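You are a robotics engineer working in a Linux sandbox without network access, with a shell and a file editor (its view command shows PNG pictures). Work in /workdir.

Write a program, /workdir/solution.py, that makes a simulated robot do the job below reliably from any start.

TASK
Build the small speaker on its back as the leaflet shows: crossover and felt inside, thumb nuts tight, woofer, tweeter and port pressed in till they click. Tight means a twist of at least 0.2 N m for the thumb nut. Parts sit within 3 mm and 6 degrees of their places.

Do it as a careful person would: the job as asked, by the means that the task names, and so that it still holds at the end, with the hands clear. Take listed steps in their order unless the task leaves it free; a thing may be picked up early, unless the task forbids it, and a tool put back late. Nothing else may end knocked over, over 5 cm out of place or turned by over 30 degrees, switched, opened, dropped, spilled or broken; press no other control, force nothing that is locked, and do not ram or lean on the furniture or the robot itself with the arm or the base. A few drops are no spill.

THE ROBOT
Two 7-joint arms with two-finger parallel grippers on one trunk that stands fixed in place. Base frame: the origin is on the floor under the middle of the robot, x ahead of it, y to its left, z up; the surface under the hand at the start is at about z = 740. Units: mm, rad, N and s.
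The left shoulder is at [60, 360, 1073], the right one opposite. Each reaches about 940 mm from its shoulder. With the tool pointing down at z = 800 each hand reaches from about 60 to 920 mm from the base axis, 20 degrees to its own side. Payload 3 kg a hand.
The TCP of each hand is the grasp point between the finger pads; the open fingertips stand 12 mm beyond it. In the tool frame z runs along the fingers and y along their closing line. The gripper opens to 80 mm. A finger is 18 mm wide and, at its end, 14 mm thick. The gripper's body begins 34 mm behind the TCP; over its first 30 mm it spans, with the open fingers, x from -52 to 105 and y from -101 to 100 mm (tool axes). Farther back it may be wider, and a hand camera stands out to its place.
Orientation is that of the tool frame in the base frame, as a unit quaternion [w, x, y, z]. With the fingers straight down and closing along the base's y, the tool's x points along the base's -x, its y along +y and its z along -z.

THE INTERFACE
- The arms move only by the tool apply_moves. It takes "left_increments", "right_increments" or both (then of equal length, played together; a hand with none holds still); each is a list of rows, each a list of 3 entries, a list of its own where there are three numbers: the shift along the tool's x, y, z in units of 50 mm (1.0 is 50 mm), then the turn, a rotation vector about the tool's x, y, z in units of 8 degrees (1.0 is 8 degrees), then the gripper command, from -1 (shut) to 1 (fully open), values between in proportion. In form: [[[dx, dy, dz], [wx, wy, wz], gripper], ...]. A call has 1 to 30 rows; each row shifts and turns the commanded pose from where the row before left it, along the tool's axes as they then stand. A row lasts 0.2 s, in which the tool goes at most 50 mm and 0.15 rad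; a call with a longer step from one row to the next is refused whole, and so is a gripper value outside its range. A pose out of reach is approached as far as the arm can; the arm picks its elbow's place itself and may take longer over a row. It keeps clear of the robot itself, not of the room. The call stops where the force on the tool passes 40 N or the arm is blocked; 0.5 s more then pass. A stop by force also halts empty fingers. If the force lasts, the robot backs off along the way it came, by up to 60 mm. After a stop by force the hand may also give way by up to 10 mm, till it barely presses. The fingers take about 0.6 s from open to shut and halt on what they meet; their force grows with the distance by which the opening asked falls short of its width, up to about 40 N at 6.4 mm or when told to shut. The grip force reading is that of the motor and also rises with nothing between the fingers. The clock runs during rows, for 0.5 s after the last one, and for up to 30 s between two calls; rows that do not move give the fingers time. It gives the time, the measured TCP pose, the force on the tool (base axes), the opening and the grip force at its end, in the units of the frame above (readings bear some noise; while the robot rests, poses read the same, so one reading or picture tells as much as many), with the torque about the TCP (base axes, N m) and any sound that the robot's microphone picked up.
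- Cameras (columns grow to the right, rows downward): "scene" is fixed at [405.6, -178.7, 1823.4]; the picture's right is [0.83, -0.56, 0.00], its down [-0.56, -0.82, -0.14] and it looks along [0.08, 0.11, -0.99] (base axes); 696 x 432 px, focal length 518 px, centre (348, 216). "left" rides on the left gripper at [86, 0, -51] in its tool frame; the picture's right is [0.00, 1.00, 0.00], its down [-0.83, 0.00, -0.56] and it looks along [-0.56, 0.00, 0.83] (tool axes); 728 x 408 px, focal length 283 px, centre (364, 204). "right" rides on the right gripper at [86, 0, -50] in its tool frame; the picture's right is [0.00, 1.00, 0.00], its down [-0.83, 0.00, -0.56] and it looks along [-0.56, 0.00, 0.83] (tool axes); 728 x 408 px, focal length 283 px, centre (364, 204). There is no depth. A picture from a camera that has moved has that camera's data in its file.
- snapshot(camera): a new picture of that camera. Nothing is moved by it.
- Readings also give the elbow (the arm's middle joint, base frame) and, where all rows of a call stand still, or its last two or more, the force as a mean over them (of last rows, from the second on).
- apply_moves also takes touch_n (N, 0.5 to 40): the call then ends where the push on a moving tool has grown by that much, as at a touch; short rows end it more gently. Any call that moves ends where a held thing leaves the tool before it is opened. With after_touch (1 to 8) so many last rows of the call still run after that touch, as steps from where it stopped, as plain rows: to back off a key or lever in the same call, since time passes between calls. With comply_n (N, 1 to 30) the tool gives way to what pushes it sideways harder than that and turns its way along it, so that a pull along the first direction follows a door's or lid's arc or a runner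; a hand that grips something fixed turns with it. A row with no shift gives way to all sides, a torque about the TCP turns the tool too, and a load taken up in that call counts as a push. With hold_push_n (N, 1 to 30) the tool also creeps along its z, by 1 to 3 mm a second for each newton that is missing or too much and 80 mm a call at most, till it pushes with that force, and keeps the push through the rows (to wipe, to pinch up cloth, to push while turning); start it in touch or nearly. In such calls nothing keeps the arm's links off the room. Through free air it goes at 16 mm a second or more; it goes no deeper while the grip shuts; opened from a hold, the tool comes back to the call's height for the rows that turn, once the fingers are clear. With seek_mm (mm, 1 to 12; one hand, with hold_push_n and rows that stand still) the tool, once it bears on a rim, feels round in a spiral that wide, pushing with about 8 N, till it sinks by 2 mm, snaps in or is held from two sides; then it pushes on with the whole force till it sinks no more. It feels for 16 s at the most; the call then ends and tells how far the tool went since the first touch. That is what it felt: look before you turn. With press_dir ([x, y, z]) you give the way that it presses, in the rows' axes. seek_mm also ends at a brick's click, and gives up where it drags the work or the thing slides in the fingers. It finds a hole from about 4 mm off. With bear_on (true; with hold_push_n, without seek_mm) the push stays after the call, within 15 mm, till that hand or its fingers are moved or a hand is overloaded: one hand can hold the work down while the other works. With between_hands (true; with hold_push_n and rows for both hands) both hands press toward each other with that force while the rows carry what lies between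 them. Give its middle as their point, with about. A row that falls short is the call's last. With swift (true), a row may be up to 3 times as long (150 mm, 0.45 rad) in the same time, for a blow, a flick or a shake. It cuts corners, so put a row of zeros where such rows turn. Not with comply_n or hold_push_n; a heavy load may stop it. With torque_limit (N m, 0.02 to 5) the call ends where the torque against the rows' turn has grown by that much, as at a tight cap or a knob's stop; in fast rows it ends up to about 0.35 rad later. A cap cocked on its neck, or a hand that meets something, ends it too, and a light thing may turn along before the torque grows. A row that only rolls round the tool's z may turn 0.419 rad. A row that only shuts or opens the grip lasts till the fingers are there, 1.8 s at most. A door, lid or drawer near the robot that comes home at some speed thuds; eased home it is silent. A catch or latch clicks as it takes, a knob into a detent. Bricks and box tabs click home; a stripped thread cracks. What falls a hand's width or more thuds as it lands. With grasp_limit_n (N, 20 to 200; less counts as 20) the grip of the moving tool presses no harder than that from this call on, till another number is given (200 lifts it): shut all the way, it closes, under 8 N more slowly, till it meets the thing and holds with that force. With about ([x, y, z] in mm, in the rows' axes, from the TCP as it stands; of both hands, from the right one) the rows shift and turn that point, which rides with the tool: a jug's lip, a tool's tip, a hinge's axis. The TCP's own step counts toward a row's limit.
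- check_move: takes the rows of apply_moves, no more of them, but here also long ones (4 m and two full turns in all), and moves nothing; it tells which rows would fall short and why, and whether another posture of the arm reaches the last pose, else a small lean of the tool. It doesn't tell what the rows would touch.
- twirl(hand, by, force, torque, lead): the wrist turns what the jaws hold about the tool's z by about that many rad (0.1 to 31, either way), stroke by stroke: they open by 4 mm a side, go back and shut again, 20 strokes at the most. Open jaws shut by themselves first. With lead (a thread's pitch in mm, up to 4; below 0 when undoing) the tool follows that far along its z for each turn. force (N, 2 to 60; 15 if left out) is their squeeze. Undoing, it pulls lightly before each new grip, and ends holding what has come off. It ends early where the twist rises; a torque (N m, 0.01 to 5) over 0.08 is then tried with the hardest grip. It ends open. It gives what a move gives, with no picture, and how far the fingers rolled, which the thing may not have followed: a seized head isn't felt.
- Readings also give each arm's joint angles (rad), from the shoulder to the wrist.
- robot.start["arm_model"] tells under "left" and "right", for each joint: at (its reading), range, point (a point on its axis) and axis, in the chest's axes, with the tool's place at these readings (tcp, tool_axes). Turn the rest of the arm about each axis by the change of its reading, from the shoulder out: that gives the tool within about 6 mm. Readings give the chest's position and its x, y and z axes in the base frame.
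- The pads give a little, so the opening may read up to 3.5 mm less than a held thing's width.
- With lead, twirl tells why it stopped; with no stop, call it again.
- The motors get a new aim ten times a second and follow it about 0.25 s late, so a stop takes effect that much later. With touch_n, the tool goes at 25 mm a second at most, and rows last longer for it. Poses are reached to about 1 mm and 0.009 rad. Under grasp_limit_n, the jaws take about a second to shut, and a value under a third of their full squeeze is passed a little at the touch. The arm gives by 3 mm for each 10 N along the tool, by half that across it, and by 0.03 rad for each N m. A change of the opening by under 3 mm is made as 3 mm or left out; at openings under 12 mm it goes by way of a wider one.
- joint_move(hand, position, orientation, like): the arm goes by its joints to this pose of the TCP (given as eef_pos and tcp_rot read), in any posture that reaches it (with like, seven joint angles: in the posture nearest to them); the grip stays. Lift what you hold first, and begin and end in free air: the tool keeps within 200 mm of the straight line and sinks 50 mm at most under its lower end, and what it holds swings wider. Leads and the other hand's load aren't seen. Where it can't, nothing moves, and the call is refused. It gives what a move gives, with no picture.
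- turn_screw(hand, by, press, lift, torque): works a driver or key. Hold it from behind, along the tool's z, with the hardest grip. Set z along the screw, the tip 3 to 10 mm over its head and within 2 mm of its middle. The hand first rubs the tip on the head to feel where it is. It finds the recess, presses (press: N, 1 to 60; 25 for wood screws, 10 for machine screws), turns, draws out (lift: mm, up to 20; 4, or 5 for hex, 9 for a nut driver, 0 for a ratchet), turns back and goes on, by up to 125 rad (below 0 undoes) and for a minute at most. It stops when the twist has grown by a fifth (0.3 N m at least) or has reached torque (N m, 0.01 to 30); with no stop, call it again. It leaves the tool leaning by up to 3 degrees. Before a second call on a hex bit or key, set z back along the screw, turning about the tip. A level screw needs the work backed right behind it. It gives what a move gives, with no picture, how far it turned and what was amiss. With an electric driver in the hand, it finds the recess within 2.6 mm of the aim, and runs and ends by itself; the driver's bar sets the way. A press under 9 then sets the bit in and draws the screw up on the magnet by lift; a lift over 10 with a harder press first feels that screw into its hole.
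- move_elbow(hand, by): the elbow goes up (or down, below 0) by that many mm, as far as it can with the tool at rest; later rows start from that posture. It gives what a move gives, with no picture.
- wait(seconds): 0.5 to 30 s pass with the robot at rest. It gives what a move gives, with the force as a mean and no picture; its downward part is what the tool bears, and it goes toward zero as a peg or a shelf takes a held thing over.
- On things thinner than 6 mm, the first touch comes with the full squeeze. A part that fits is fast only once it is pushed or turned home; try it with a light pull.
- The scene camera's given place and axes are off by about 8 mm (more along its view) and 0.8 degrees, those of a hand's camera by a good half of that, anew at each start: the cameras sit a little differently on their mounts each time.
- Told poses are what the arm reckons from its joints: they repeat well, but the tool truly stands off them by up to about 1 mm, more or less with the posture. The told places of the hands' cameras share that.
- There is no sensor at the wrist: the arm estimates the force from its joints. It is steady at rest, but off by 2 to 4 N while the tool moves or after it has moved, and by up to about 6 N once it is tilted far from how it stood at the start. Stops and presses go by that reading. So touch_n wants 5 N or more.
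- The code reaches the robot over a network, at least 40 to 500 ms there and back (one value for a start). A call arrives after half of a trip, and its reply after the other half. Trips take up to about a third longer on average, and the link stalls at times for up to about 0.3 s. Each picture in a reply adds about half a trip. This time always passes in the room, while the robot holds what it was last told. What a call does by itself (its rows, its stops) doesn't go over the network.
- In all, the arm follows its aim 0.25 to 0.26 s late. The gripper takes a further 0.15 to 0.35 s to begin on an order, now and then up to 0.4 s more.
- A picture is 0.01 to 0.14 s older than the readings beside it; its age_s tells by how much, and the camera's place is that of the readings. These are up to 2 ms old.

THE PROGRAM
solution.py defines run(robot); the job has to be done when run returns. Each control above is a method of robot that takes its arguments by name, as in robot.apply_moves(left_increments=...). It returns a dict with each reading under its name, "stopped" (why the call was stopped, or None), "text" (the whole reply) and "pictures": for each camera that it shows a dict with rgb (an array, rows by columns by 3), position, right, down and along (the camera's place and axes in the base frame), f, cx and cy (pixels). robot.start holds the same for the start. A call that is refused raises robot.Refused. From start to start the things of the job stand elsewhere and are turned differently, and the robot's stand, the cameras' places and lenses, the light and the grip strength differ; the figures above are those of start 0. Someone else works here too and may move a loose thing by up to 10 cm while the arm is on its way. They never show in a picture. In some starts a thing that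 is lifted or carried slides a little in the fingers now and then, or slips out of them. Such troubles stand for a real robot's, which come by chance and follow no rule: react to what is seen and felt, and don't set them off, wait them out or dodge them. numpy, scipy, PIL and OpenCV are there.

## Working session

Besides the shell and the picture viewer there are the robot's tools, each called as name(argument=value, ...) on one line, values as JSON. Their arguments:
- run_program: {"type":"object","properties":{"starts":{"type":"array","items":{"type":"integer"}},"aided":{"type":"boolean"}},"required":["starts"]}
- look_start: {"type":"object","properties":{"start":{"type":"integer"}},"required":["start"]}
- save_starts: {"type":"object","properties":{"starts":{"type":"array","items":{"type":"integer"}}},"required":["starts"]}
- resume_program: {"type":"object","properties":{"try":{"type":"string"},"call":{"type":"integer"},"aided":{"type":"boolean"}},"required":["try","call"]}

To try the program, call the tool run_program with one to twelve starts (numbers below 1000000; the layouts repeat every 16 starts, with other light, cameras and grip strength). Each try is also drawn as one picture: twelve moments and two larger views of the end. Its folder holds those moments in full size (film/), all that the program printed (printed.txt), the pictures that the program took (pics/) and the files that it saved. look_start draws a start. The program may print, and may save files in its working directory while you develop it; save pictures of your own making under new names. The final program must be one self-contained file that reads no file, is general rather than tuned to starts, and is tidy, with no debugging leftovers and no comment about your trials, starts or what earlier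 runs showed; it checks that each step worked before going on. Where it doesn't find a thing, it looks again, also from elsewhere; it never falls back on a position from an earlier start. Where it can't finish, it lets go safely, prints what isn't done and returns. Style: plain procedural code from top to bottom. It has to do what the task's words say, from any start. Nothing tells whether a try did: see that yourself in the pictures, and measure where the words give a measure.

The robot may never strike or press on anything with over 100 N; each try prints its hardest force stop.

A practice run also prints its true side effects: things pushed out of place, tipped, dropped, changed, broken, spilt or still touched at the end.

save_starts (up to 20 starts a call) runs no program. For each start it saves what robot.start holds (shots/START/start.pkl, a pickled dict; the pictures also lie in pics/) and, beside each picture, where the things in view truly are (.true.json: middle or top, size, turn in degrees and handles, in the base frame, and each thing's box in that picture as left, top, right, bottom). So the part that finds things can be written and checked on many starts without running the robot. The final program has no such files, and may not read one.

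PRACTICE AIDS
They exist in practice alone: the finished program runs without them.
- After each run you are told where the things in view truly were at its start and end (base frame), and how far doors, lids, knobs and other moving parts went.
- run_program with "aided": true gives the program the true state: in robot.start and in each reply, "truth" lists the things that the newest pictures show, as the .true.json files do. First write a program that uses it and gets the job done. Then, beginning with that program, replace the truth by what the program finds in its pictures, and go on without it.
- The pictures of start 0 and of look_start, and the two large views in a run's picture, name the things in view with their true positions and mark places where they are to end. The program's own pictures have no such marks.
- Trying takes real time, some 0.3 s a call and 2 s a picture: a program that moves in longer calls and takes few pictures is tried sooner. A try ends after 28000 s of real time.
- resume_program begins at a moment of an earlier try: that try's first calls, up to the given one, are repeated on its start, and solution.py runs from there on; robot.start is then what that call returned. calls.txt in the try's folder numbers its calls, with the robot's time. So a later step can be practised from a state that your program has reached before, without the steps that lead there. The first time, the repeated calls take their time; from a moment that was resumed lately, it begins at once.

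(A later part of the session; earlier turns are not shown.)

View /workdir/tmp/a.png

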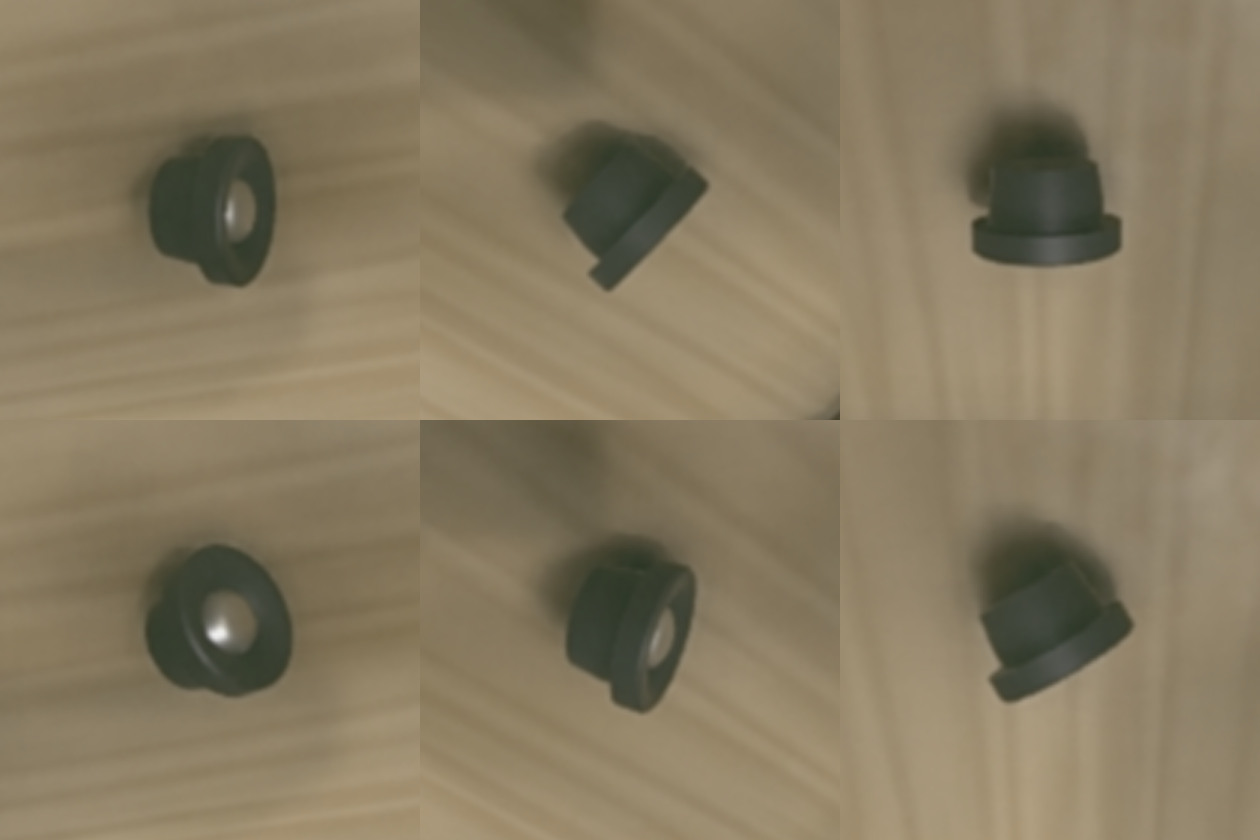

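```bash
cd /workdir && ls && wc -l a_base.py b_see.py c_plan.py d_work.py z_dev.py && cat build.sh
```

```text
__pycache__
a_base.py
aid.py
b_see.py
ba.py
build.sh
c_plan.py
d_work.py
data.py
det.py
e1.py
e2.py
e3.py
e4.py
e5.py
e6.py
head.py
lib.py
old
per.py
pics
plan.py
runs
shots
show.py
solution.py
start0
tmp
tools.py
vis.py
z_dev.py
  367 a_base.py
  299 b_see.py
  234 c_plan.py
  563 d_work.py
   60 z_dev.py
 1523 total
#!/bin/bash
# ./build.sh [extra.py] -> dev build ; ./build.sh final -> stripped
if [ "$1" = final ]; then cat a_base.py b_see.py c_plan.py d_work.py | grep -v '#dev$' > solution.py
else cat a_base.py b_see.py c_plan.py d_work.py z_dev.py $1 > solution.py; fi
python -m pyflakes solution.py 2>/dev/null || python -m py_compile solution.py; wc -l solution.py
```

```bash
cd /workdir && cat a_base.py
```

```text
"""Builds the small speaker: crossover, felt, baffle, four thumb nuts, port, woofer and tweeter.

A pose is [x, y, z, yaw, lean along x, lean along y], in mm and degrees. For a hand it gives the TCP, with the
fingers straight down at no lean. For a thing it gives the middle of its foot, standing upright at no lean.
"""
from itertools import permutations

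import cv2
import numpy as np
from scipy.optimize import least_squares
from scipy.spatial.transform import Rotation as Rot
import pickle  #dev
np.set_printoptions(precision=1, suppress=True, linewidth=200)  #dev

TABLE = 740.0
DOWN = np.diag([-1.0, 1.0, -1.0])
SHOULDER = {'left': np.array([60.0, 360, 1073]), 'right': np.array([60.0, -360, 1073])}
PARK = {'left': [430, 380, 1050], 'right': [570, -370, 1030]}
CAM_AT = {'left': np.array([86.1, 0.1, -49.8]), 'right': np.array([86.1, -0.2, -50.8])}
CAM_AXES = Rot.from_euler('zy', [90, -34.12], degrees=True).as_matrix()

STATE = {}    # the robot, its last reply and the part in hand
AT = {}       # each hand's commanded pose
GAP = {}      # each hand's commanded opening
MOUNT = {}    # how each hand camera sits on its mount
TONE = {}     # each hand camera's black level and colour of the table
THINGS = []   # the speaker and all that is loose: name, pose x, and whether that pose is in doubt
FITTED = []   # names of the parts that are in the speaker
TURNED = {}   # how far the nut on each stud has been turned


# ---------------------------------------------------------------- shapes
# A shape is (x, y, half length in x, half length in y, corner radius); a solid adds its foot and top.

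def disc(radius, x=0, y=0):
    return x, y, 0, 0, radius


BOX = (0, 0, 62, 98, 0)
STUDS = [(47, 83), (-47, -83), (-47, 83), (47, -83)]
SOLIDS = {
    'nut': [disc(12.3) + (4, 14), disc(7) + (0, 4)],
    'port': [disc(15.5) + (28, 36), disc(10) + (0, 28)],
    'tweeter': [disc(21) + (16, 24), disc(14) + (0, 16)],
    'woofer': [disc(29) + (30, 38), disc(19.5) + (0, 30)],
    'crossover': [(0, 0, 35, 22, 0, 0, 1.6), disc(12) + (1.6, 28), (0, 17, 12, 3, 0, 1.6, 7), (0, -17, 12, 3, 0, 1.6, 7)],
    'felt': [(0, 0, 25, 30, 3, 0, 26)],
    'baffle': [BOX + (0, 9)],
    'cabinet': [BOX + (0, 12), (0, 104, 25, 6, 0, 20, 55)] + [(x, 0, 4, 98, 0, 0, 78) for x in (58, -58)]
    + [(0, y, 62, 4, 0, 0, 78) for y in (94, -94)] + [(*s, 6, 6, 0, 0, 78) for s in STUDS] + [disc(4, *s) + (78, 100) for s in STUDS],
    'speaker': [BOX + (0, 87), (0, 104, 25, 6, 0, 20, 55)] + [disc(12.3, *s) + (87, 101) for s in STUDS],
    'rest': [(0, -21, 50, 61, 0, 0, 22)],
    'rack': [(0, 0, 95, 125, 0, 0, 22), (0, 33, 60, 62, 18, 22, 75), (0, 33, 0, 62, 22, 75, 119)],
    'leaflet': [(0, 123 + z * 0.113, 210, 123 - z * 0.464, 0, z - 3, z) for z in range(3, 265, 3)],
}

# Edges that show in a picture: shape, height, and the side of the shape on which they show.
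ALL, NEAR, FAR = 0, 1, -1
HOLES = {'woofer': disc(24.4, 0, -44), 'port': disc(11.6, 0, 12.2), 'tweeter': disc(16.5, 0, 58)}
EDGES = {
    'port': [(disc(15.5), 36, ALL), (disc(15.5), 27.5, NEAR), (disc(9.7), 0, NEAR)],
    'tweeter': [(disc(21), 23.5, FAR), (disc(21), 16, NEAR), (disc(15), 0, NEAR)],
    'woofer': [(disc(28.6), 38, FAR), (disc(29), 29.5, NEAR), (disc(24.3), 38, ALL), (disc(19.6), 37, ALL)],
    'crossover': [((0, 0, 35, 22, 0), 1.6, FAR), ((0, 0, 35, 22, 0), 0.5, NEAR), (disc(12.3), 27.4, ALL),
                  (disc(2.2, 27), 1, ALL), (disc(2.2, -27), 1, ALL)],
    'felt': [((0, 0, 27.2, 32.2, 0), 24.6, FAR), ((0, 0, 27.2, 32.2, 0), 1.2, NEAR)],
    'baffle': [(BOX, 9, FAR), (BOX, 0, NEAR)] + [(hole, z, side) for hole in HOLES.values() for z, side in ((9, NEAR), (0, FAR))],
    'cabinet': [(BOX, 77.6, ALL), (BOX, 2.4, NEAR), ((0, 0, 54, 90, 0), 77.6, ALL),
                (disc(4.5, 27, 46), 16, NEAR), (disc(4.5, -27, 46), 16, NEAR)],
}
WIRED_EDGES = EDGES['cabinet'][:3] + [((0, 46, 35, 22, 0), 17, ALL), (disc(12.3, 0, 46), 43.4, ALL)]
SUNK_FELT_EDGES = [((0, 0, 27.2, 32.2, 0), 25, ALL)]

# Radius and height of the rims of the round parts, from foot to top, and their tilt when they lie on their side.
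PROFILES = {'nut': [(3, 0), (7, 0), (7, 4), (12.3, 4), (12.3, 14), (3, 14)],
            'port': [(8, 0), (10.2, 0), (10.2, 28), (15.5, 28), (15.5, 36), (12, 36)],
            'tweeter': [(15, 0), (15, 16), (21, 16), (21, 24), (8, 24)],
            'woofer': [(19.5, 0), (23.5, 30), (29, 30), (29, 38), (24.3, 38), (19.6, 38)],
            'stud': [(2.9, 0), (2.9, 10.8), (2.1, 11.8)]}
LYING = {'nut': 90, 'port': 79, 'tweeter': 69, 'woofer': 72}

# Colours that tell a thing: tint, height, shape, band of distances from the shape's edge, weight.
LOOKS = {
    'nut': [('yellow', 14, disc(12), -7, 0, 0.7), ('yellow', 2, disc(10), -5, 0, 0.3), ('yellow', 10, disc(12), 5, 13, -1)],
    'port': [('red', 36, disc(15), -5, 0, 0.7), ('red', 10, disc(8), -9, 0, 0.3), ('red', 30, disc(15), 6, 16, -1)],
    'tweeter': [('grey', 22, disc(20), -8, 0, 1), ('grey', 20, disc(21), 6, 16, -1)],
    'woofer': [('yellow', 38, disc(28), -4, 0, 0.5), ('yellow', 33, disc(18), -10, 0, 0.6),
               ('yellow', 38, disc(22), -2, 1, -0.1), ('yellow', 34, disc(29), 6, 16, -1)],
    'upturned woofer': [('yellow', 8, disc(29), -5, 0, 1), ('yellow', 8, disc(29), 6, 16, -1), ('yellow', 38, disc(17), -99, 0, -0.5)],
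    'crossover': [('green', 1, (0, 0, 35, 22, 0), -8, 0, 1.5), ('green', 1, (0, 0, 35, 22, 0), 3, 11, -1)],
    'felt': [('white', z, (0, 0, 28, 33, 0), *band) for z in (0, 26) for band in ((-12, 0, 0.7), (3, 13, -0.7))],
    'baffle': [('grey', 9, BOX, -14, 0, 1), ('grey', 9, BOX, 4, 16, -0.6),
               ('grey', 4, disc(18, 0, -44), -99, 0, -0.2), ('grey', 9, disc(25, 0, -44), 1, 9, 0.1),
               ('grey', 4, disc(11, 0, 58), -99, 0, -0.1), ('grey', 9, disc(17, 0, 58), 1, 9, 0.1)],
    'cabinet': [('brown', z, BOX, *band) for z in (2, 78) for band in ((-12, 0, 0.8), (3, 15, -0.7))]
    + [('white', 16, disc(5, x, y), -9, 0, y / 400) for x in (27, -27) for y in (46, -46)],
    'rack': [('brown', 10, (0, 0, 95, 125, 0), -12, 0, 1.6), ('brown', 10, (0, 0, 95, 125, 0), 6, 20, -1.6)],
    'leaflet': [('white', 8, (0, 5, 206, 3, 0), -9, 0, 0.6), ('white', 0, (0, -12, 206, 8, 0), -9, 0, -0.6)]
    + [('white', z, (s * x, z * 0.577, 6, 6, 0), -9, 0, w) for z in (10, 60, 110) for s in (1, -1) for x, w in ((203, 0.1), (217, -0.1))],
}

# The turn after which a thing looks the same again; round things are not listed.
PERIOD = {'crossover': 180, 'felt': 180, 'baffle': 360, 'cabinet': 360}

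# Grips: height of the TCP over the foot for fitting, height of the gripped waist, opening, width held.
GRIPS = {'crossover': (30, 22, 45, 23.4), 'felt': (28, 15, 76, 55.0), 'baffle': (6, 6, 78, 60.6), 'nut': (14.5, 10, 45, 23.3),
         'port': (42, 32, 50, 29.1), 'woofer': (44, 34, 78, 56.4), 'tweeter': (30, 20, 62, 40.5)}

# Where each part's foot ends, in the cabinet's frame.
SEATS = {'crossover': (0, 46, 16), 'felt': (0, -44, 12), 'baffle': (0, 0, 78),
         'port': (0, 12.2, 59), 'woofer': (0, -44, 57), 'tweeter': (0, 58, 71)}

THREAD = 2115   # how far a nut surely turns before it seats


# ---------------------------------------------------------------- geometry

def turn(vector):
    return Rot.from_rotvec(np.radians(vector)).as_matrix()


def wrap(angle, period=360):
    return (angle + period / 2) % period - period / 2


def ramp(value, zero, one):
    return np.clip((value - zero) / (one - zero), 0, 1)


def unit(vectors):
    return vectors / (np.linalg.norm(vectors, axis=-1, keepdims=True) + 1e-9)


def pose(position, yaw=0.0):
    return np.r_[position, yaw, 0, 0].astype(float)


def at_height(q, z):
    return np.r_[q[:2], z, q[3:]]


def tilt(q):
    return np.hypot(q[..., 4], q[..., 5])


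def attitude(q):
    return turn(q[..., [5, 4, 3]] * [1, -1, 0]) @ turn(q[..., 3:4] * [0, 0, 1])


def axes(q):
    return attitude(q) @ DOWN


def as_pose(position, rotation, near):
    """The pose with this attitude whose yaw lies within half a turn of near."""
    up = rotation[..., 2]
    lean = -unit(up[..., :2]) * np.degrees(np.arctan2(np.hypot(up[..., :1], up[..., 1:2]), up[..., 2:]))
    upright = turn(lean[..., [1, 0, 0]] * [-1, 1, 0]) @ rotation
    yaw = near + wrap(np.degrees(np.arctan2(upright[..., 1, 0], upright[..., 0, 0])) - near)
    return np.concatenate([position, yaw[..., None], lean], -1)


def place(x, points):
    return np.asarray(points, float) @ attitude(x).T + x[:3]


def carried(q, before, after):
    """The pose q, taken along by something that moves from before to after."""
    spin = attitude(after) @ attitude(before).T
    position = after[..., :3] + (spin @ (q[..., :3, None] - before[:3, None]))[..., 0]
    return as_pose(position, spin @ attitude(q), q[..., 3] + after[..., 3] - before[3])


def apart(a, b):
    return np.linalg.norm(a[..., :2] - b[..., :2], axis=-1)


def grid(x0, x1, y0, y1, z, step):
    return np.stack(np.meshgrid(np.arange(x0, x1, step), np.arange(y0, y1, step), [z], indexing='ij'), -1)[:, :, 0]


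def contour(shape, z, step=3.0):
    """Points on the sides of a rectangle or a circle, and their outward normals."""
    x, y, hx, hy, r = shape
    if hx:
        points, normals = [], []
        for n, out, along in (((1, 0), hx, hy), ((-1, 0), hx, hy), ((0, 1), hy, hx), ((0, -1), hy, hx)):
            t = np.linspace(1.5 - along, along - 1.5, int(np.clip(2 * along / step, 2, 24)))
            points.append(np.multiply(n, out + r) + np.outer(t, (-n[1], n[0])))
            normals.append([n] * len(t))
        points, normals = np.vstack(points), np.vstack(normals)
    else:
        a = np.linspace(0, 2 * np.pi, int(np.clip(9 * r / step, 12, 48)), endpoint=False)
        normals = np.c_[np.cos(a), np.sin(a)]
        points = normals * r
    return np.c_[points + [x, y], np.full(len(points), z)], np.c_[normals, np.zeros(len(points))]


def rim(shape, z):
    """The corners of a polygon round a shape."""
    x, y, hx, hy, r = shape
    a = np.radians(np.arange(7.5, 360, 15))
    return np.c_[x + np.sign(np.cos(a)) * hx + r * np.cos(a), y + np.sign(np.sin(a)) * hy + r * np.sin(a), np.full(24, z)]


def corners(name, x):
    return place(x, np.vstack([rim(s[:5], z) for s in SOLIDS[name] for z in s[5:]]))


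def footprint(name, x):
    """The outline of each of a thing's solids seen from above, at the height of its top."""
    for s in SOLIDS[name]:
        points = place(x, np.vstack([rim(s[:5], z) for z in s[5:]]))
        hull = cv2.convexHull(points[:, :2].astype(np.float32))[:, 0]
        yield np.c_[hull, np.full(len(hull), points[:, 2].max())]


def outside(shape, points):
    """Level distance of points from a shape's edge, negative within it."""
    x, y, hx, hy, r = shape
    a, b = abs(points[..., 0] - x) - hx, abs(points[..., 1] - y) - hy
    return np.hypot(np.maximum(a, 0), np.maximum(b, 0)) + np.minimum(np.maximum(a, b), 0) - r


def cheapest(cost, low, high, count):
    """The row of numbers within bounds that costs least, by a random search that closes in."""
    dice = np.random.default_rng(0)
    choices = dice.uniform(low, high, (count, len(low)))
    for spread in 0.1, 0.07, 0.05, 0.03, 0.02, 0.01, 0.01:
        leaders = choices[np.argsort(cost(choices))[:20]]
        followers = np.repeat(leaders, 15, 0) + dice.normal(0, spread, (300, len(low))) * np.subtract(high, low)
        choices = np.vstack([leaders, np.clip(followers, low, high)])
    return leaders[0]


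# ---------------------------------------------------------------- moving

def other(hand):
    return 'left' if hand == 'right' else 'right'


def reading(hand, what):
    return STATE['reply'][f'{hand}_{what}']


def measured(hand):
    tool = Rot.from_quat(np.roll(reading(hand, 'tcp_rot'), -1)).as_matrix()
    return as_pose(np.array(reading(hand, 'eef_pos')), tool @ DOWN, AT[hand][3] if hand in AT else 0)


def play(hand, rows, **options):
    """Runs rows of (shift, turn) in mm and degrees; returns why they stopped, or None."""
    rows = [[[float(v) / 50 for v in shift], [float(v) / 8 for v in spin], GAP[hand] / 40 - 1] for shift, spin in rows]
    for i in range(0, len(rows), 30):
        STATE['reply'] = STATE['robot'].apply_moves(**{hand + '_increments': rows[i:i + 30]}, **options)
        trace(hand, len(rows), options)  #dev
        sounds = ' '.join(line for line in STATE['reply']['text'].split('\n') if line.startswith('heard'))
        STATE['clicked'] |= 'snap' in sounds or 'click' in sounds
        if STATE['reply']['stopped']:
            break
    return STATE['reply']['stopped']


def arrive(hand, q, stopped):
    """Notes where the hand is after a move to q; returns why it didn't get there, or None."""
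    off = np.linalg.norm(measured(hand)[:3] - q[:3]) > 4
    AT[hand] = measured(hand) if stopped or off else np.array(q, float)
    return stopped or ('out of reach' if off and 'out of reach' in STATE['reply']['text'] else None)


def go(hand, *path, step=40.0, **options):
    """Moves straight through the given poses; returns why it stopped, or None."""
    rows, a = [], AT[hand]
    for b in path:
        d = b - a
        n = max(1, int(np.ceil(max(np.linalg.norm(d[:3]) / step, (abs(d[3]) + tilt(d)) / 8))))
        for i in range(n):
            here, there = axes(a + d * i / n), axes(a + d * (i + 1) / n)
            rows.append((here.T @ d[:3] / n, np.degrees(Rot.from_matrix(here.T @ there).as_rotvec())))
        a = b
    return arrive(hand, a, play(hand, rows, **options))


def need(condition, trouble):
    if not condition:
        raise RuntimeError(trouble)


def move(hand, *path, **options):
    """A move that has to get through."""
    stopped = go(hand, *path, **options)
    need(not stopped, f'a move of the {hand} hand ended early: {stopped}')


def wrist(q):
    return q[..., :3] - 207 * axes(q)[..., 2]


def bearing(hand, point):
    return np.degrees(np.arctan2(point[..., 1] - SHOULDER[hand][1], point[..., 0] - SHOULDER[hand][0]))


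def travel(hand, *path):
    """Moves through free air, then brings the elbow back over the arm: it wanders aside, toward the wall."""
    stopped = go(hand, *path)
    q, joints = path[-1], np.array(reading(hand, 'joint angles'))
    need(not stopped or stopped == 'out of reach' and min(q[2], AT[hand][2]) > 990, f'the {hand} hand did not get through: {stopped}')
    ahead = np.radians(bearing(hand, wrist(q))) * (1 if hand == 'right' else -1)
    if stopped or abs(joints[0] - ahead) > 0.2:
        joints[[0, 2]] = ahead, 0
        try:
            STATE['reply'] = STATE['robot'].joint_move(hand=hand, position=q[:3].tolist(), like=joints.tolist(),
                                                       orientation=np.roll(Rot.from_matrix(axes(q)).as_quat(), 1).tolist())
            trace(hand, 0, 'joint')  #dev
            need(not arrive(hand, q, STATE['reply']['stopped']), f'the {hand} elbow met something')
        except STATE['robot'].Refused as reason:
            need(not stopped, f'the {hand} hand did not get through: {reason}')


def roll(hand, yaw, rate, **options):
    n = max(1, int(np.ceil(abs(yaw - AT[hand][3]) / rate)))
    rows = [((0, 0, 0), (0, 0, (AT[hand][3] - yaw) / n))] * n
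    return arrive(hand, np.r_[AT[hand][:3], yaw, AT[hand][4:]], play(hand, rows, **options))


def stay(hand, rows=1, **options):
    return play(hand, [((0, 0, 0), (0, 0, 0))] * rows, **options)


def grip(hand, gap):
    GAP[hand] = gap
    arrive(hand, AT[hand], stay(hand))
    return reading(hand, 'grip_width')


def lower(hand, z, slack=3, touch=9):
    """Goes down gently to z or to a touch; returns whether it came within slack of z.
    The force reading drifts, so a touch higher up counts only when it comes twice at one height."""
    last = np.inf
    while True:
        stopped = go(hand, at_height(AT[hand], z), step=5, touch_n=touch) or ''
        reached = measured(hand)[2]
        if reached < z + slack or reached > last - 3 or 'as was asked' not in stopped:
            return reached < z + slack
        last = reached
        move(hand, at_height(AT[hand], reached + 4))


def descend(hand, z, slack=3):
    """A gentle way down that has to get through. Later moves count from where the hand has truly settled."""
    need(lower(hand, z, slack), f"the {hand} hand did not get down: {STATE['reply']['stopped']}")
    AT[hand][:3] = measured(hand)[:3]


def rise(hand):
    """Goes straight up to where the hand and its load pass over everything but the leaflets."""
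    z = 900 + 1.5 * tilt(AT[hand])
    if AT[hand][2] < z:
        move(hand, at_height(AT[hand], z), step=20)


def park(hand):
    rise(hand)
    if np.linalg.norm(AT[hand] - pose(PARK[hand])) > 20:
        travel(hand, at_height(AT[hand], max(AT[hand][2], 1000)), pose(PARK[hand]))
```

```bash
cd /workdir && cat b_see.py
```

```text
# ---------------------------------------------------------------- cameras

def project(view, points):
    q = (points - view['p']) @ view['R']
    return q[..., :2] / np.maximum(q[..., 2:], 1.0) * view['f'] + view['c']


def sample(image, uv):
    flat = np.asarray(uv, np.float32).reshape(-1, 2)
    rows = np.zeros((-(-len(flat) // 1024) * 1024, 2), np.float32)
    rows[:len(flat)] = flat
    out = cv2.remap(image, rows.reshape(-1, 1024, 2), None, cv2.INTER_LINEAR, borderMode=cv2.BORDER_REPLICATE)
    return out.reshape((-1,) + image.shape[2:])[:len(flat)].reshape(uv.shape[:-1] + image.shape[2:])


def smoothed(pictures):
    """The mean of some pictures, and for each pixel the faintest step that is more than grain or shading."""
    image = cv2.GaussianBlur(np.mean([p['rgb'] for p in pictures], 0, np.float32), (0, 0), 0.8)
    grain = np.percentile(np.linalg.norm(np.diff(image[::4], axis=1), axis=2), 30)
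    light = cv2.blur(image.mean(2), (5, 5))
    return dict(image=image, faint=3.75 * grain + 0.03 * (light - light.min()) + 0.1)


def edge_normals(view, points, tangents):
    uv = project(view, points)
    along = unit(project(view, points + 0.1 * tangents) - uv)
    return uv, along, along[..., ::-1] * [-1, 1]


def nearest_edges(view, points, tangents, span):
    """The strongest edge within span pixels across each model point: its place, normal and weight."""
    uv, along, across = edge_normals(view, points, tangents)
    s = np.arange(-span - 1, span + 1.01, 0.25)
    line = uv[:, None] + across[:, None] * s[:, None]
    profile = sum(sample(view['image'], line + k * along[:, None]) for k in range(-2, 3)) / 5
    slope = np.linalg.norm(profile[:, 6:] - profile[:, :-6], axis=2)
    i = slope[:, 1:-1].argmax(1) + 1
    a, b, c = (slope[np.arange(len(uv)), i + k] for k in (-1, 0, 1))
    offset = s[i + 3] + np.clip((a - c) / np.minimum(a - 2 * b + c, -1e-6), -1, 1) / 8
    strength = b / sample(view['faint'], uv)
    return uv + across * offset[:, None], across, ((b >= a) & (b >= c) & (strength > 1)) * np.minimum(strength / 3.5, 1)


def mounted(hand, mount, picture):
    """A hand camera in its tool's frame."""
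    skew = turn(mount[3:])
    return dict(p=skew @ (CAM_AT[hand] + mount[:3]), R=skew @ CAM_AXES, f=picture['f'],
                c=np.array([picture['cx'], picture['cy']]) - 0.5)


def calibrate(hand, pictures):
    """Finds how the camera sits on its mount from the edges of the wide open fingertips."""
    mean = smoothed(pictures)
    sides = [((8.13, 2, 10.4), (8.13, 8.5, 10.4), 6), ((8.13, 9.45, 10.4), (8.13, 9.56, -5.35), 9),
             ((8.13, 7.95, -5.35), (-8.13, 7.9, -5.35), 8), ((-8.13, 8, -5.35), (-8.13, 2, -5.35), 6)]
    points = np.vstack([a + np.outer(np.linspace(0.15, 0.85, n), np.subtract(b, a)) for a, b, n in sides]) + [0.6, 40, -0.5]
    tangents = np.vstack([[np.subtract(b, a) / 10] * n for a, b, n in sides])
    points, tangents = np.vstack([points, points * [1, -1, 1]]), np.vstack([tangents, tangents * [-1, 1, -1]])
    view = mounted(hand, np.zeros(6), pictures[0])
    light = np.log(cv2.GaussianBlur(mean['image'].mean(2), (0, 0), 1) + 10)
    slope = np.dstack([cv2.Sobel(light, -1, 1, 0), cv2.Sobel(light, -1, 0, 1)])
    steps = np.arange(-15, 15.1, 0.75)
    shifts = np.stack(np.meshgrid(steps, steps, steps), -1).reshape(-1, 1, 3)
    contrast = (sample(slope, project(view, points - shifts)) * edge_normals(view, points, tangents)[2]).sum(2)
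    mount = np.r_[shifts[np.clip(contrast, -1, 1).mean(1).argmin(), 0], 0, 0, 0]
    for span in (3, 2, 1.5):
        uv, across, weight = nearest_edges(dict(mounted(hand, mount, pictures[0]), **mean), points, tangents, span)
        mount = least_squares(
            lambda m: np.r_[((project(mounted(hand, m, pictures[0]), points) - uv) * across).sum(1) * weight, m[3:] * 1.5],
            mount, loss='cauchy', f_scale=0.5).x
    MOUNT[hand] = mount


def hide(view, points):
    """Marks the part of the picture that these points enclose as not to be used."""
    points = points[(points - view['p']) @ view['R'][:, 2] > 5]
    if len(points):
        cv2.fillConvexPoly(view['open'], cv2.convexHull(project(view, points).round().astype(np.int32)), 0)


def masked(views, things):
    """Copies of the views with these things marked as not to be used."""
    views = [dict(view, open=view['open'].copy()) for view in views]
    for view in views:
        for thing in things:
            hide(view, corners(thing['name'], thing['x']))
    return views


def as_view(hand, picture, gap):
    """A picture with its camera's true place, the tool's pose, and the fingers masked out."""
    told = Rot.from_matrix(np.array([picture['right'], picture['down'], picture['along']]).T).as_matrix()
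    tool = told @ CAM_AXES.T
    tcp = np.array(picture['position']) - tool @ CAM_AT[hand]
    view = dict(mounted(hand, MOUNT[hand], picture), tcp=tcp, tool=tool, **smoothed([picture]))
    view['open'] = np.pad(np.ones(np.subtract(view['image'].shape[:2], 8), np.float32), 4)
    for side in (1, -1):
        for section in (((-1, 12), (16, 12), (16, -7), (-1, -7)), ((6, -5), (18, -5), (30, -28), (17, -28))):
            hide(view, np.array([[x, side * (gap / 2 + y), z] for x in (-12, 12) for y, z in section]))
    view.update(p=tcp + tool @ view['p'], R=tool @ view['R'])
    return view


def log_colours(image, black):
    return np.log(np.maximum(image - black, 0) + 8).astype(np.float32)


def learn_tone(hand, views):
    black = 0.85 * np.percentile([v['image'][::2, ::2] for v in views], 0.2, axis=(0, 1, 2))
    top = grid(350, 800, -430, 150, TABLE, 10)
    seen = np.vstack([sample(v['image'], project(v, top))[sample(v['open'], project(v, top)) > 0.99] for v in views])
    seen = log_colours(seen, black)
    TONE[hand] = black, np.median(seen - seen[:, 1:2], 0) + np.median(seen[:, 1])


def add_tints(hand, view):
    """Adds a map for each tint, judged against the colour of the table."""
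    colour = log_colours(view['image'], TONE[hand][0]) - TONE[hand][1]
    r, b, light = colour[..., 0] - colour[..., 1], colour[..., 2] - colour[..., 1], colour.mean(2)
    view.update(yellow=ramp(-b - np.maximum(r, 0), 0.2, 0.35) * ramp(r, -0.3, -0.15),
                red=ramp(r, 0.45, 0.65),
                green=ramp(-r - b, 0.15, 0.4) * ramp(-r, 0.3, 0.5),
                grey=ramp(b - r, 0.25, 0.4) * ramp(light, 0.15, -0.1) * ramp(r, -0.6, -0.45),
                white=ramp(b - r, 0.13, 0.23) * ramp(light, -0.4, -0.1) * ramp(b - r, 0.55, 0.45),
                brown=ramp(r + 0.55 * b, 0.05, 0.13) * ramp(r, 0.65, 0.45))
    return view


def snap(hand):
    reply = STATE['robot'].snapshot(camera=hand)
    keep(hand, reply)  #dev
    return reply['pictures'][hand]


def look(hand):
    return add_tints(hand, as_view(hand, snap(hand), reading(hand, 'grip_width')))


# ---------------------------------------------------------------- finding things

def evidence(views, tint, points):
    """How much of a tint the views show at these points."""
    total = sum(sample(np.dstack([v[tint] * v['open'], v['open']]), project(v, points)) for v in views)
    return total[..., 0] / (total[..., 1] + 0.05)


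def search(name, views, area, foot, yaws, step=2.0):
    """The pose in the area (x0, x1, y0, y1) at which the colours match the thing best, and a score near 1 for a match."""
    size = max(np.hypot(abs(s[0]) + s[2], abs(s[1]) + s[3]) + s[4] + far for _, _, s, _, far, _ in LOOKS[name])
    n = int(size / step) + 1
    border = n * step
    field = grid(area[0] - border, area[1] + border, area[2] - border, area[3] + border, foot, step)
    patch = grid(-border, border + 0.1, -border, border + 0.1, 0, step)
    maps = {(tint, z): evidence(views, tint, field + [0, 0, z]) for tint, z in {layer[:2] for layer in LOOKS[name]}}
    best = (None, -np.inf)
    for yaw in yaws:
        local, kernels = patch @ turn([0, 0, yaw]), dict.fromkeys(maps, 0)
        for tint, z, shape, near, far, weight in LOOKS[name]:
            d = outside(shape, local)
            band = ramp(d, near - step / 2, near + step / 2) * ramp(d, far + step / 2, far - step / 2)
            kernels[tint, z] = kernels[tint, z] + weight * band / band.sum()
        score = sum(cv2.matchTemplate(maps[k], kernels[k].astype(np.float32), cv2.TM_CCORR) for k in maps)
        if score.max() > best[1]:
            i, j = np.unravel_index(score.argmax(), score.shape)
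            best = pose(field[i + n, j + n], yaw), score.max()
    return best


def around(x, within):
    return x[0] - within, x[0] + within + 0.1, x[1] - within, x[1] + within + 0.1


def round_outline(name, x, view):
    """Points on the rims and flanks of a round part that face a view, in the part's frame, and their tangents."""
    radii, heights = np.array(PROFILES[name]).T
    eye = (view['p'] - x[:3]) @ attitude(x)
    points, normals = map(np.vstack, zip(*[contour(disc(r), z) for r, z in PROFILES[name]]))
    levels = np.arange(1, heights[-1], 2.0)
    flank = np.outer(np.interp(levels, heights, radii), unit(np.cross([0, 0, 1], eye))) + np.outer(levels, [0, 0, 1])
    points = np.vstack([points, flank, flank * [-1, -1, 1]])
    tangents = np.vstack([np.cross([0, 0, 1], normals), np.tile([0, 0, 1], (2 * len(levels), 1))])
    sight = points[:, None] + unit(eye - points)[:, None] * np.arange(1, 60.0)[:, None]
    shows = (np.hypot(sight[..., 0], sight[..., 1]) > np.interp(sight[..., 2], heights, radii, 0, 0) - 0.4).all(1)
    return points[shows], tangents[shows]


def outline(name, x, view):
    """Points on a thing's edges that face a view, in the thing's frame, and their tangents."""
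    if name not in EDGES:
        return round_outline(name, x, view)
    edges = EDGES[name]
    if name == 'cabinet' and 'crossover' in FITTED:
        edges = WIRED_EDGES
    elif name == 'felt' and in_cabinet(x):
        edges = SUNK_FELT_EDGES
    eye = (view['p'] - x[:3]) @ attitude(x)
    found = []
    for shape, z, side in edges:
        points, normals = contour(shape, z)
        ray = unit(eye - points)
        shows = side * (ray * normals).sum(1) >= 0
        sight = points[:, None] + ray[:, None] * np.arange(2, 110, 2.0)[:, None]
        for s in SOLIDS[name] if name != 'baffle' else []:
            shows &= ~((outside(s[:5], sight) < -0.8) & (sight[..., 2] > s[5] + 0.8) & (sight[..., 2] < s[6] - 0.8)).any(1)
        found.append(np.c_[points, np.cross([0, 0, 1], normals)][shows])
    return np.hsplit(np.vstack(found), 2)


def fit(name, views, guess, spans=(5, 3, 2), loose=False):
    """Refines a thing's pose on its edges, with loose also its height and lean; returns it and the share of edges that match."""
    x = np.array(guess, float)
    free = np.eye(6)[[True, True, loose, name in PERIOD, loose, loose]]
    for span in spans:
        seen = []
        for view in views:
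            points, tangents = outline(name, x, view)
            shows = sample(view['open'], project(view, place(x, points))) > 0.99
            if shows.sum() >= 12:
                seen.append((view, points[shows], *nearest_edges(view, place(x, points[shows]), tangents[shows] @ attitude(x).T, span)))
        if not seen:
            return x, 0.0
        weight = np.hstack([edges[-1] for edges in seen])

        def miss(y):
            return np.hstack([((project(view, place(y, points)) - uv) * across).sum(1) for view, points, uv, across, _ in seen])

        x = x + least_squares(lambda d: np.r_[miss(x + d @ free) * weight, d * 0.1], np.zeros(len(free)), loss='cauchy', f_scale=span / 4).x @ free
    return x, np.mean((abs(miss(x)) < 1.2) & (weight > 0.3))


def find(name, view, guess, within=24, least=0.5):
    """The pose of a thing that should be about at guess, or None if its edges and colours score under least."""
    yaws = guess[3] + np.arange(-30, 31, 3) if name in PERIOD else [guess[3]]
    rough, score = search(name, [view], around(guess, within), guess[2], yaws)
    stayed, moved = fit(name, [view], guess, (8, 5, 3, 2)), fit(name, [view], np.r_[rough[:4], guess[4:]])
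    x, match = stayed if stayed[1] > moved[1] - 0.1 else moved
    note('find', name, x[:4], 'from guess', (x - guess)[:4], 'score %.2f match %.2f' % (score, match), 'err', off_truth(name, x))  #dev
    return x if match > 0.33 and match + score / 2 > least and apart(x, guess) < within - 2 else None


def flat_pose(name, views, guess):
    """The pose of a flat part that may lie at any height and somewhat aslant."""
    yaws = np.arange(0, PERIOD[name], 6)
    levels = [search(name, views, around(guess, 45), foot, yaws, 3) for foot in np.arange(TABLE, TABLE + 101, 11)]
    starts = [x + [0, 0, 0, 0, *lean] for x, _ in sorted(levels, key=lambda level: -level[1])[:3]
              for lean in ((0, 0), (13, 0), (-13, 0), (0, 13), (0, -13))]
    return max((fit(name, views, x, (10, 6, 3, 2), loose=True) for x in starts), key=lambda result: result[1])[0]


def edge_directions(view, centre):
    """For the pixels round a centre, cosine and sine of twice the angle across their edge, near 1 in size on a clear one."""
    colour = np.log(view['image'] + 15)
    u, v = cv2.Sobel(colour, -1, 1, 0) / 8, cv2.Sobel(colour, -1, 0, 1) / 8
    strongest = cv2.dilate((u * u + v * v).sum(2), np.ones((3, 3))) + 0.001
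    field = np.dstack([(u * u - v * v).sum(2), 2 * (u * v).sum(2)]) * (view['open'] / strongest)[..., None]
    return sample(field, centre + np.dstack(np.meshgrid(np.arange(-140, 141), np.arange(-140, 141))))


def round_pose(name, views, guess):
    """The pose of a round part that may lie any way up, by trying its outline in many attitudes, or None."""
    middle = np.array([0, 0, PROFILES[name][-1][1] / 2])
    leans = [(0, 0), (180, 0)] + [(tip * np.cos(a), tip * np.sin(a)) for tip in (35, LYING[name], 135) for a in np.radians(range(0, 360, 12))]
    shifts = np.stack([grid(-40, 41, -40, 41, z, 1.5) for z in range(-21, 22, 3)]).reshape(-1, 3)
    centres = [project(view, guess[:3] + middle).round() for view in views]
    fields = [edge_directions(view, centre) for view, centre in zip(views, centres)]
    best = (-0.1, None)
    for lean in leans:
        x = np.r_[guess[:3], 0, lean]
        x[:3] += np.r_[(guess[:3] - place(x, middle))[:2], guess[2] - corners(name, x)[:, 2].min()]
        lowest = guess[2] + shifts[:, 2] - TABLE
        score = -10 * (lowest < -4) - 0.03 * (lowest > 4) - 0.04 * (round(tilt(x)) in (35, 135))
        for view, field, centre in zip(views, fields, centres):
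            points, tangents = round_outline(name, x, view)
            uv, _, across = edge_normals(view, place(x, points), tangents @ attitude(x).T)
            column, row = np.round(uv - project(view, place(x, middle)) + 70).astype(int).clip(0, 140).T
            template = np.zeros((141, 141, 2), np.float32)
            np.add.at(template, (row, column), np.c_[across[:, 0] ** 2 - across[:, 1] ** 2, 2 * across[:, 0] * across[:, 1]])
            match = cv2.dilate(cv2.matchTemplate(field, template, cv2.TM_CCORR), np.ones((5, 5))) - 0.3 * len(uv)
            score = score + sample(match, project(view, place(x, middle) + shifts) - centre + 70) / (25 * middle[2])
        best = max(best, (score.max(), x + pose(shifts[score.argmax()])), key=lambda option: option[0])
        DEBUG.append((score.max(), round(tilt(x))))  #dev
    return best[1]


def swivel(before, after, x, stud):
    """How far the speaker at x has turned clockwise about a stud between two views."""
    pivot = pose(place(x, (*stud, 87)))
    points = place(x, grid(-66, 66, -102, 102, 87, 1.5).reshape(-1, 3))
    points = points[abs(apart(points, pivot) - 70) < 40] - pivot[:3]

    def seen(view, angle):
        uv = project(view, place(pose(pivot[:3], -angle), points))
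        return np.where(sample(view['open'], uv) > 0.99, np.log(sample(view['image'], uv).mean(1) + 10), np.nan)

    angles = np.arange(-4, 10, 0.5)
    changes = seen(before, 0) - np.array([seen(after, angle) for angle in angles])
    return angles[np.nanmean(abs(changes - np.nanmedian(changes, 1, keepdims=True)), 1).argmin()]
```

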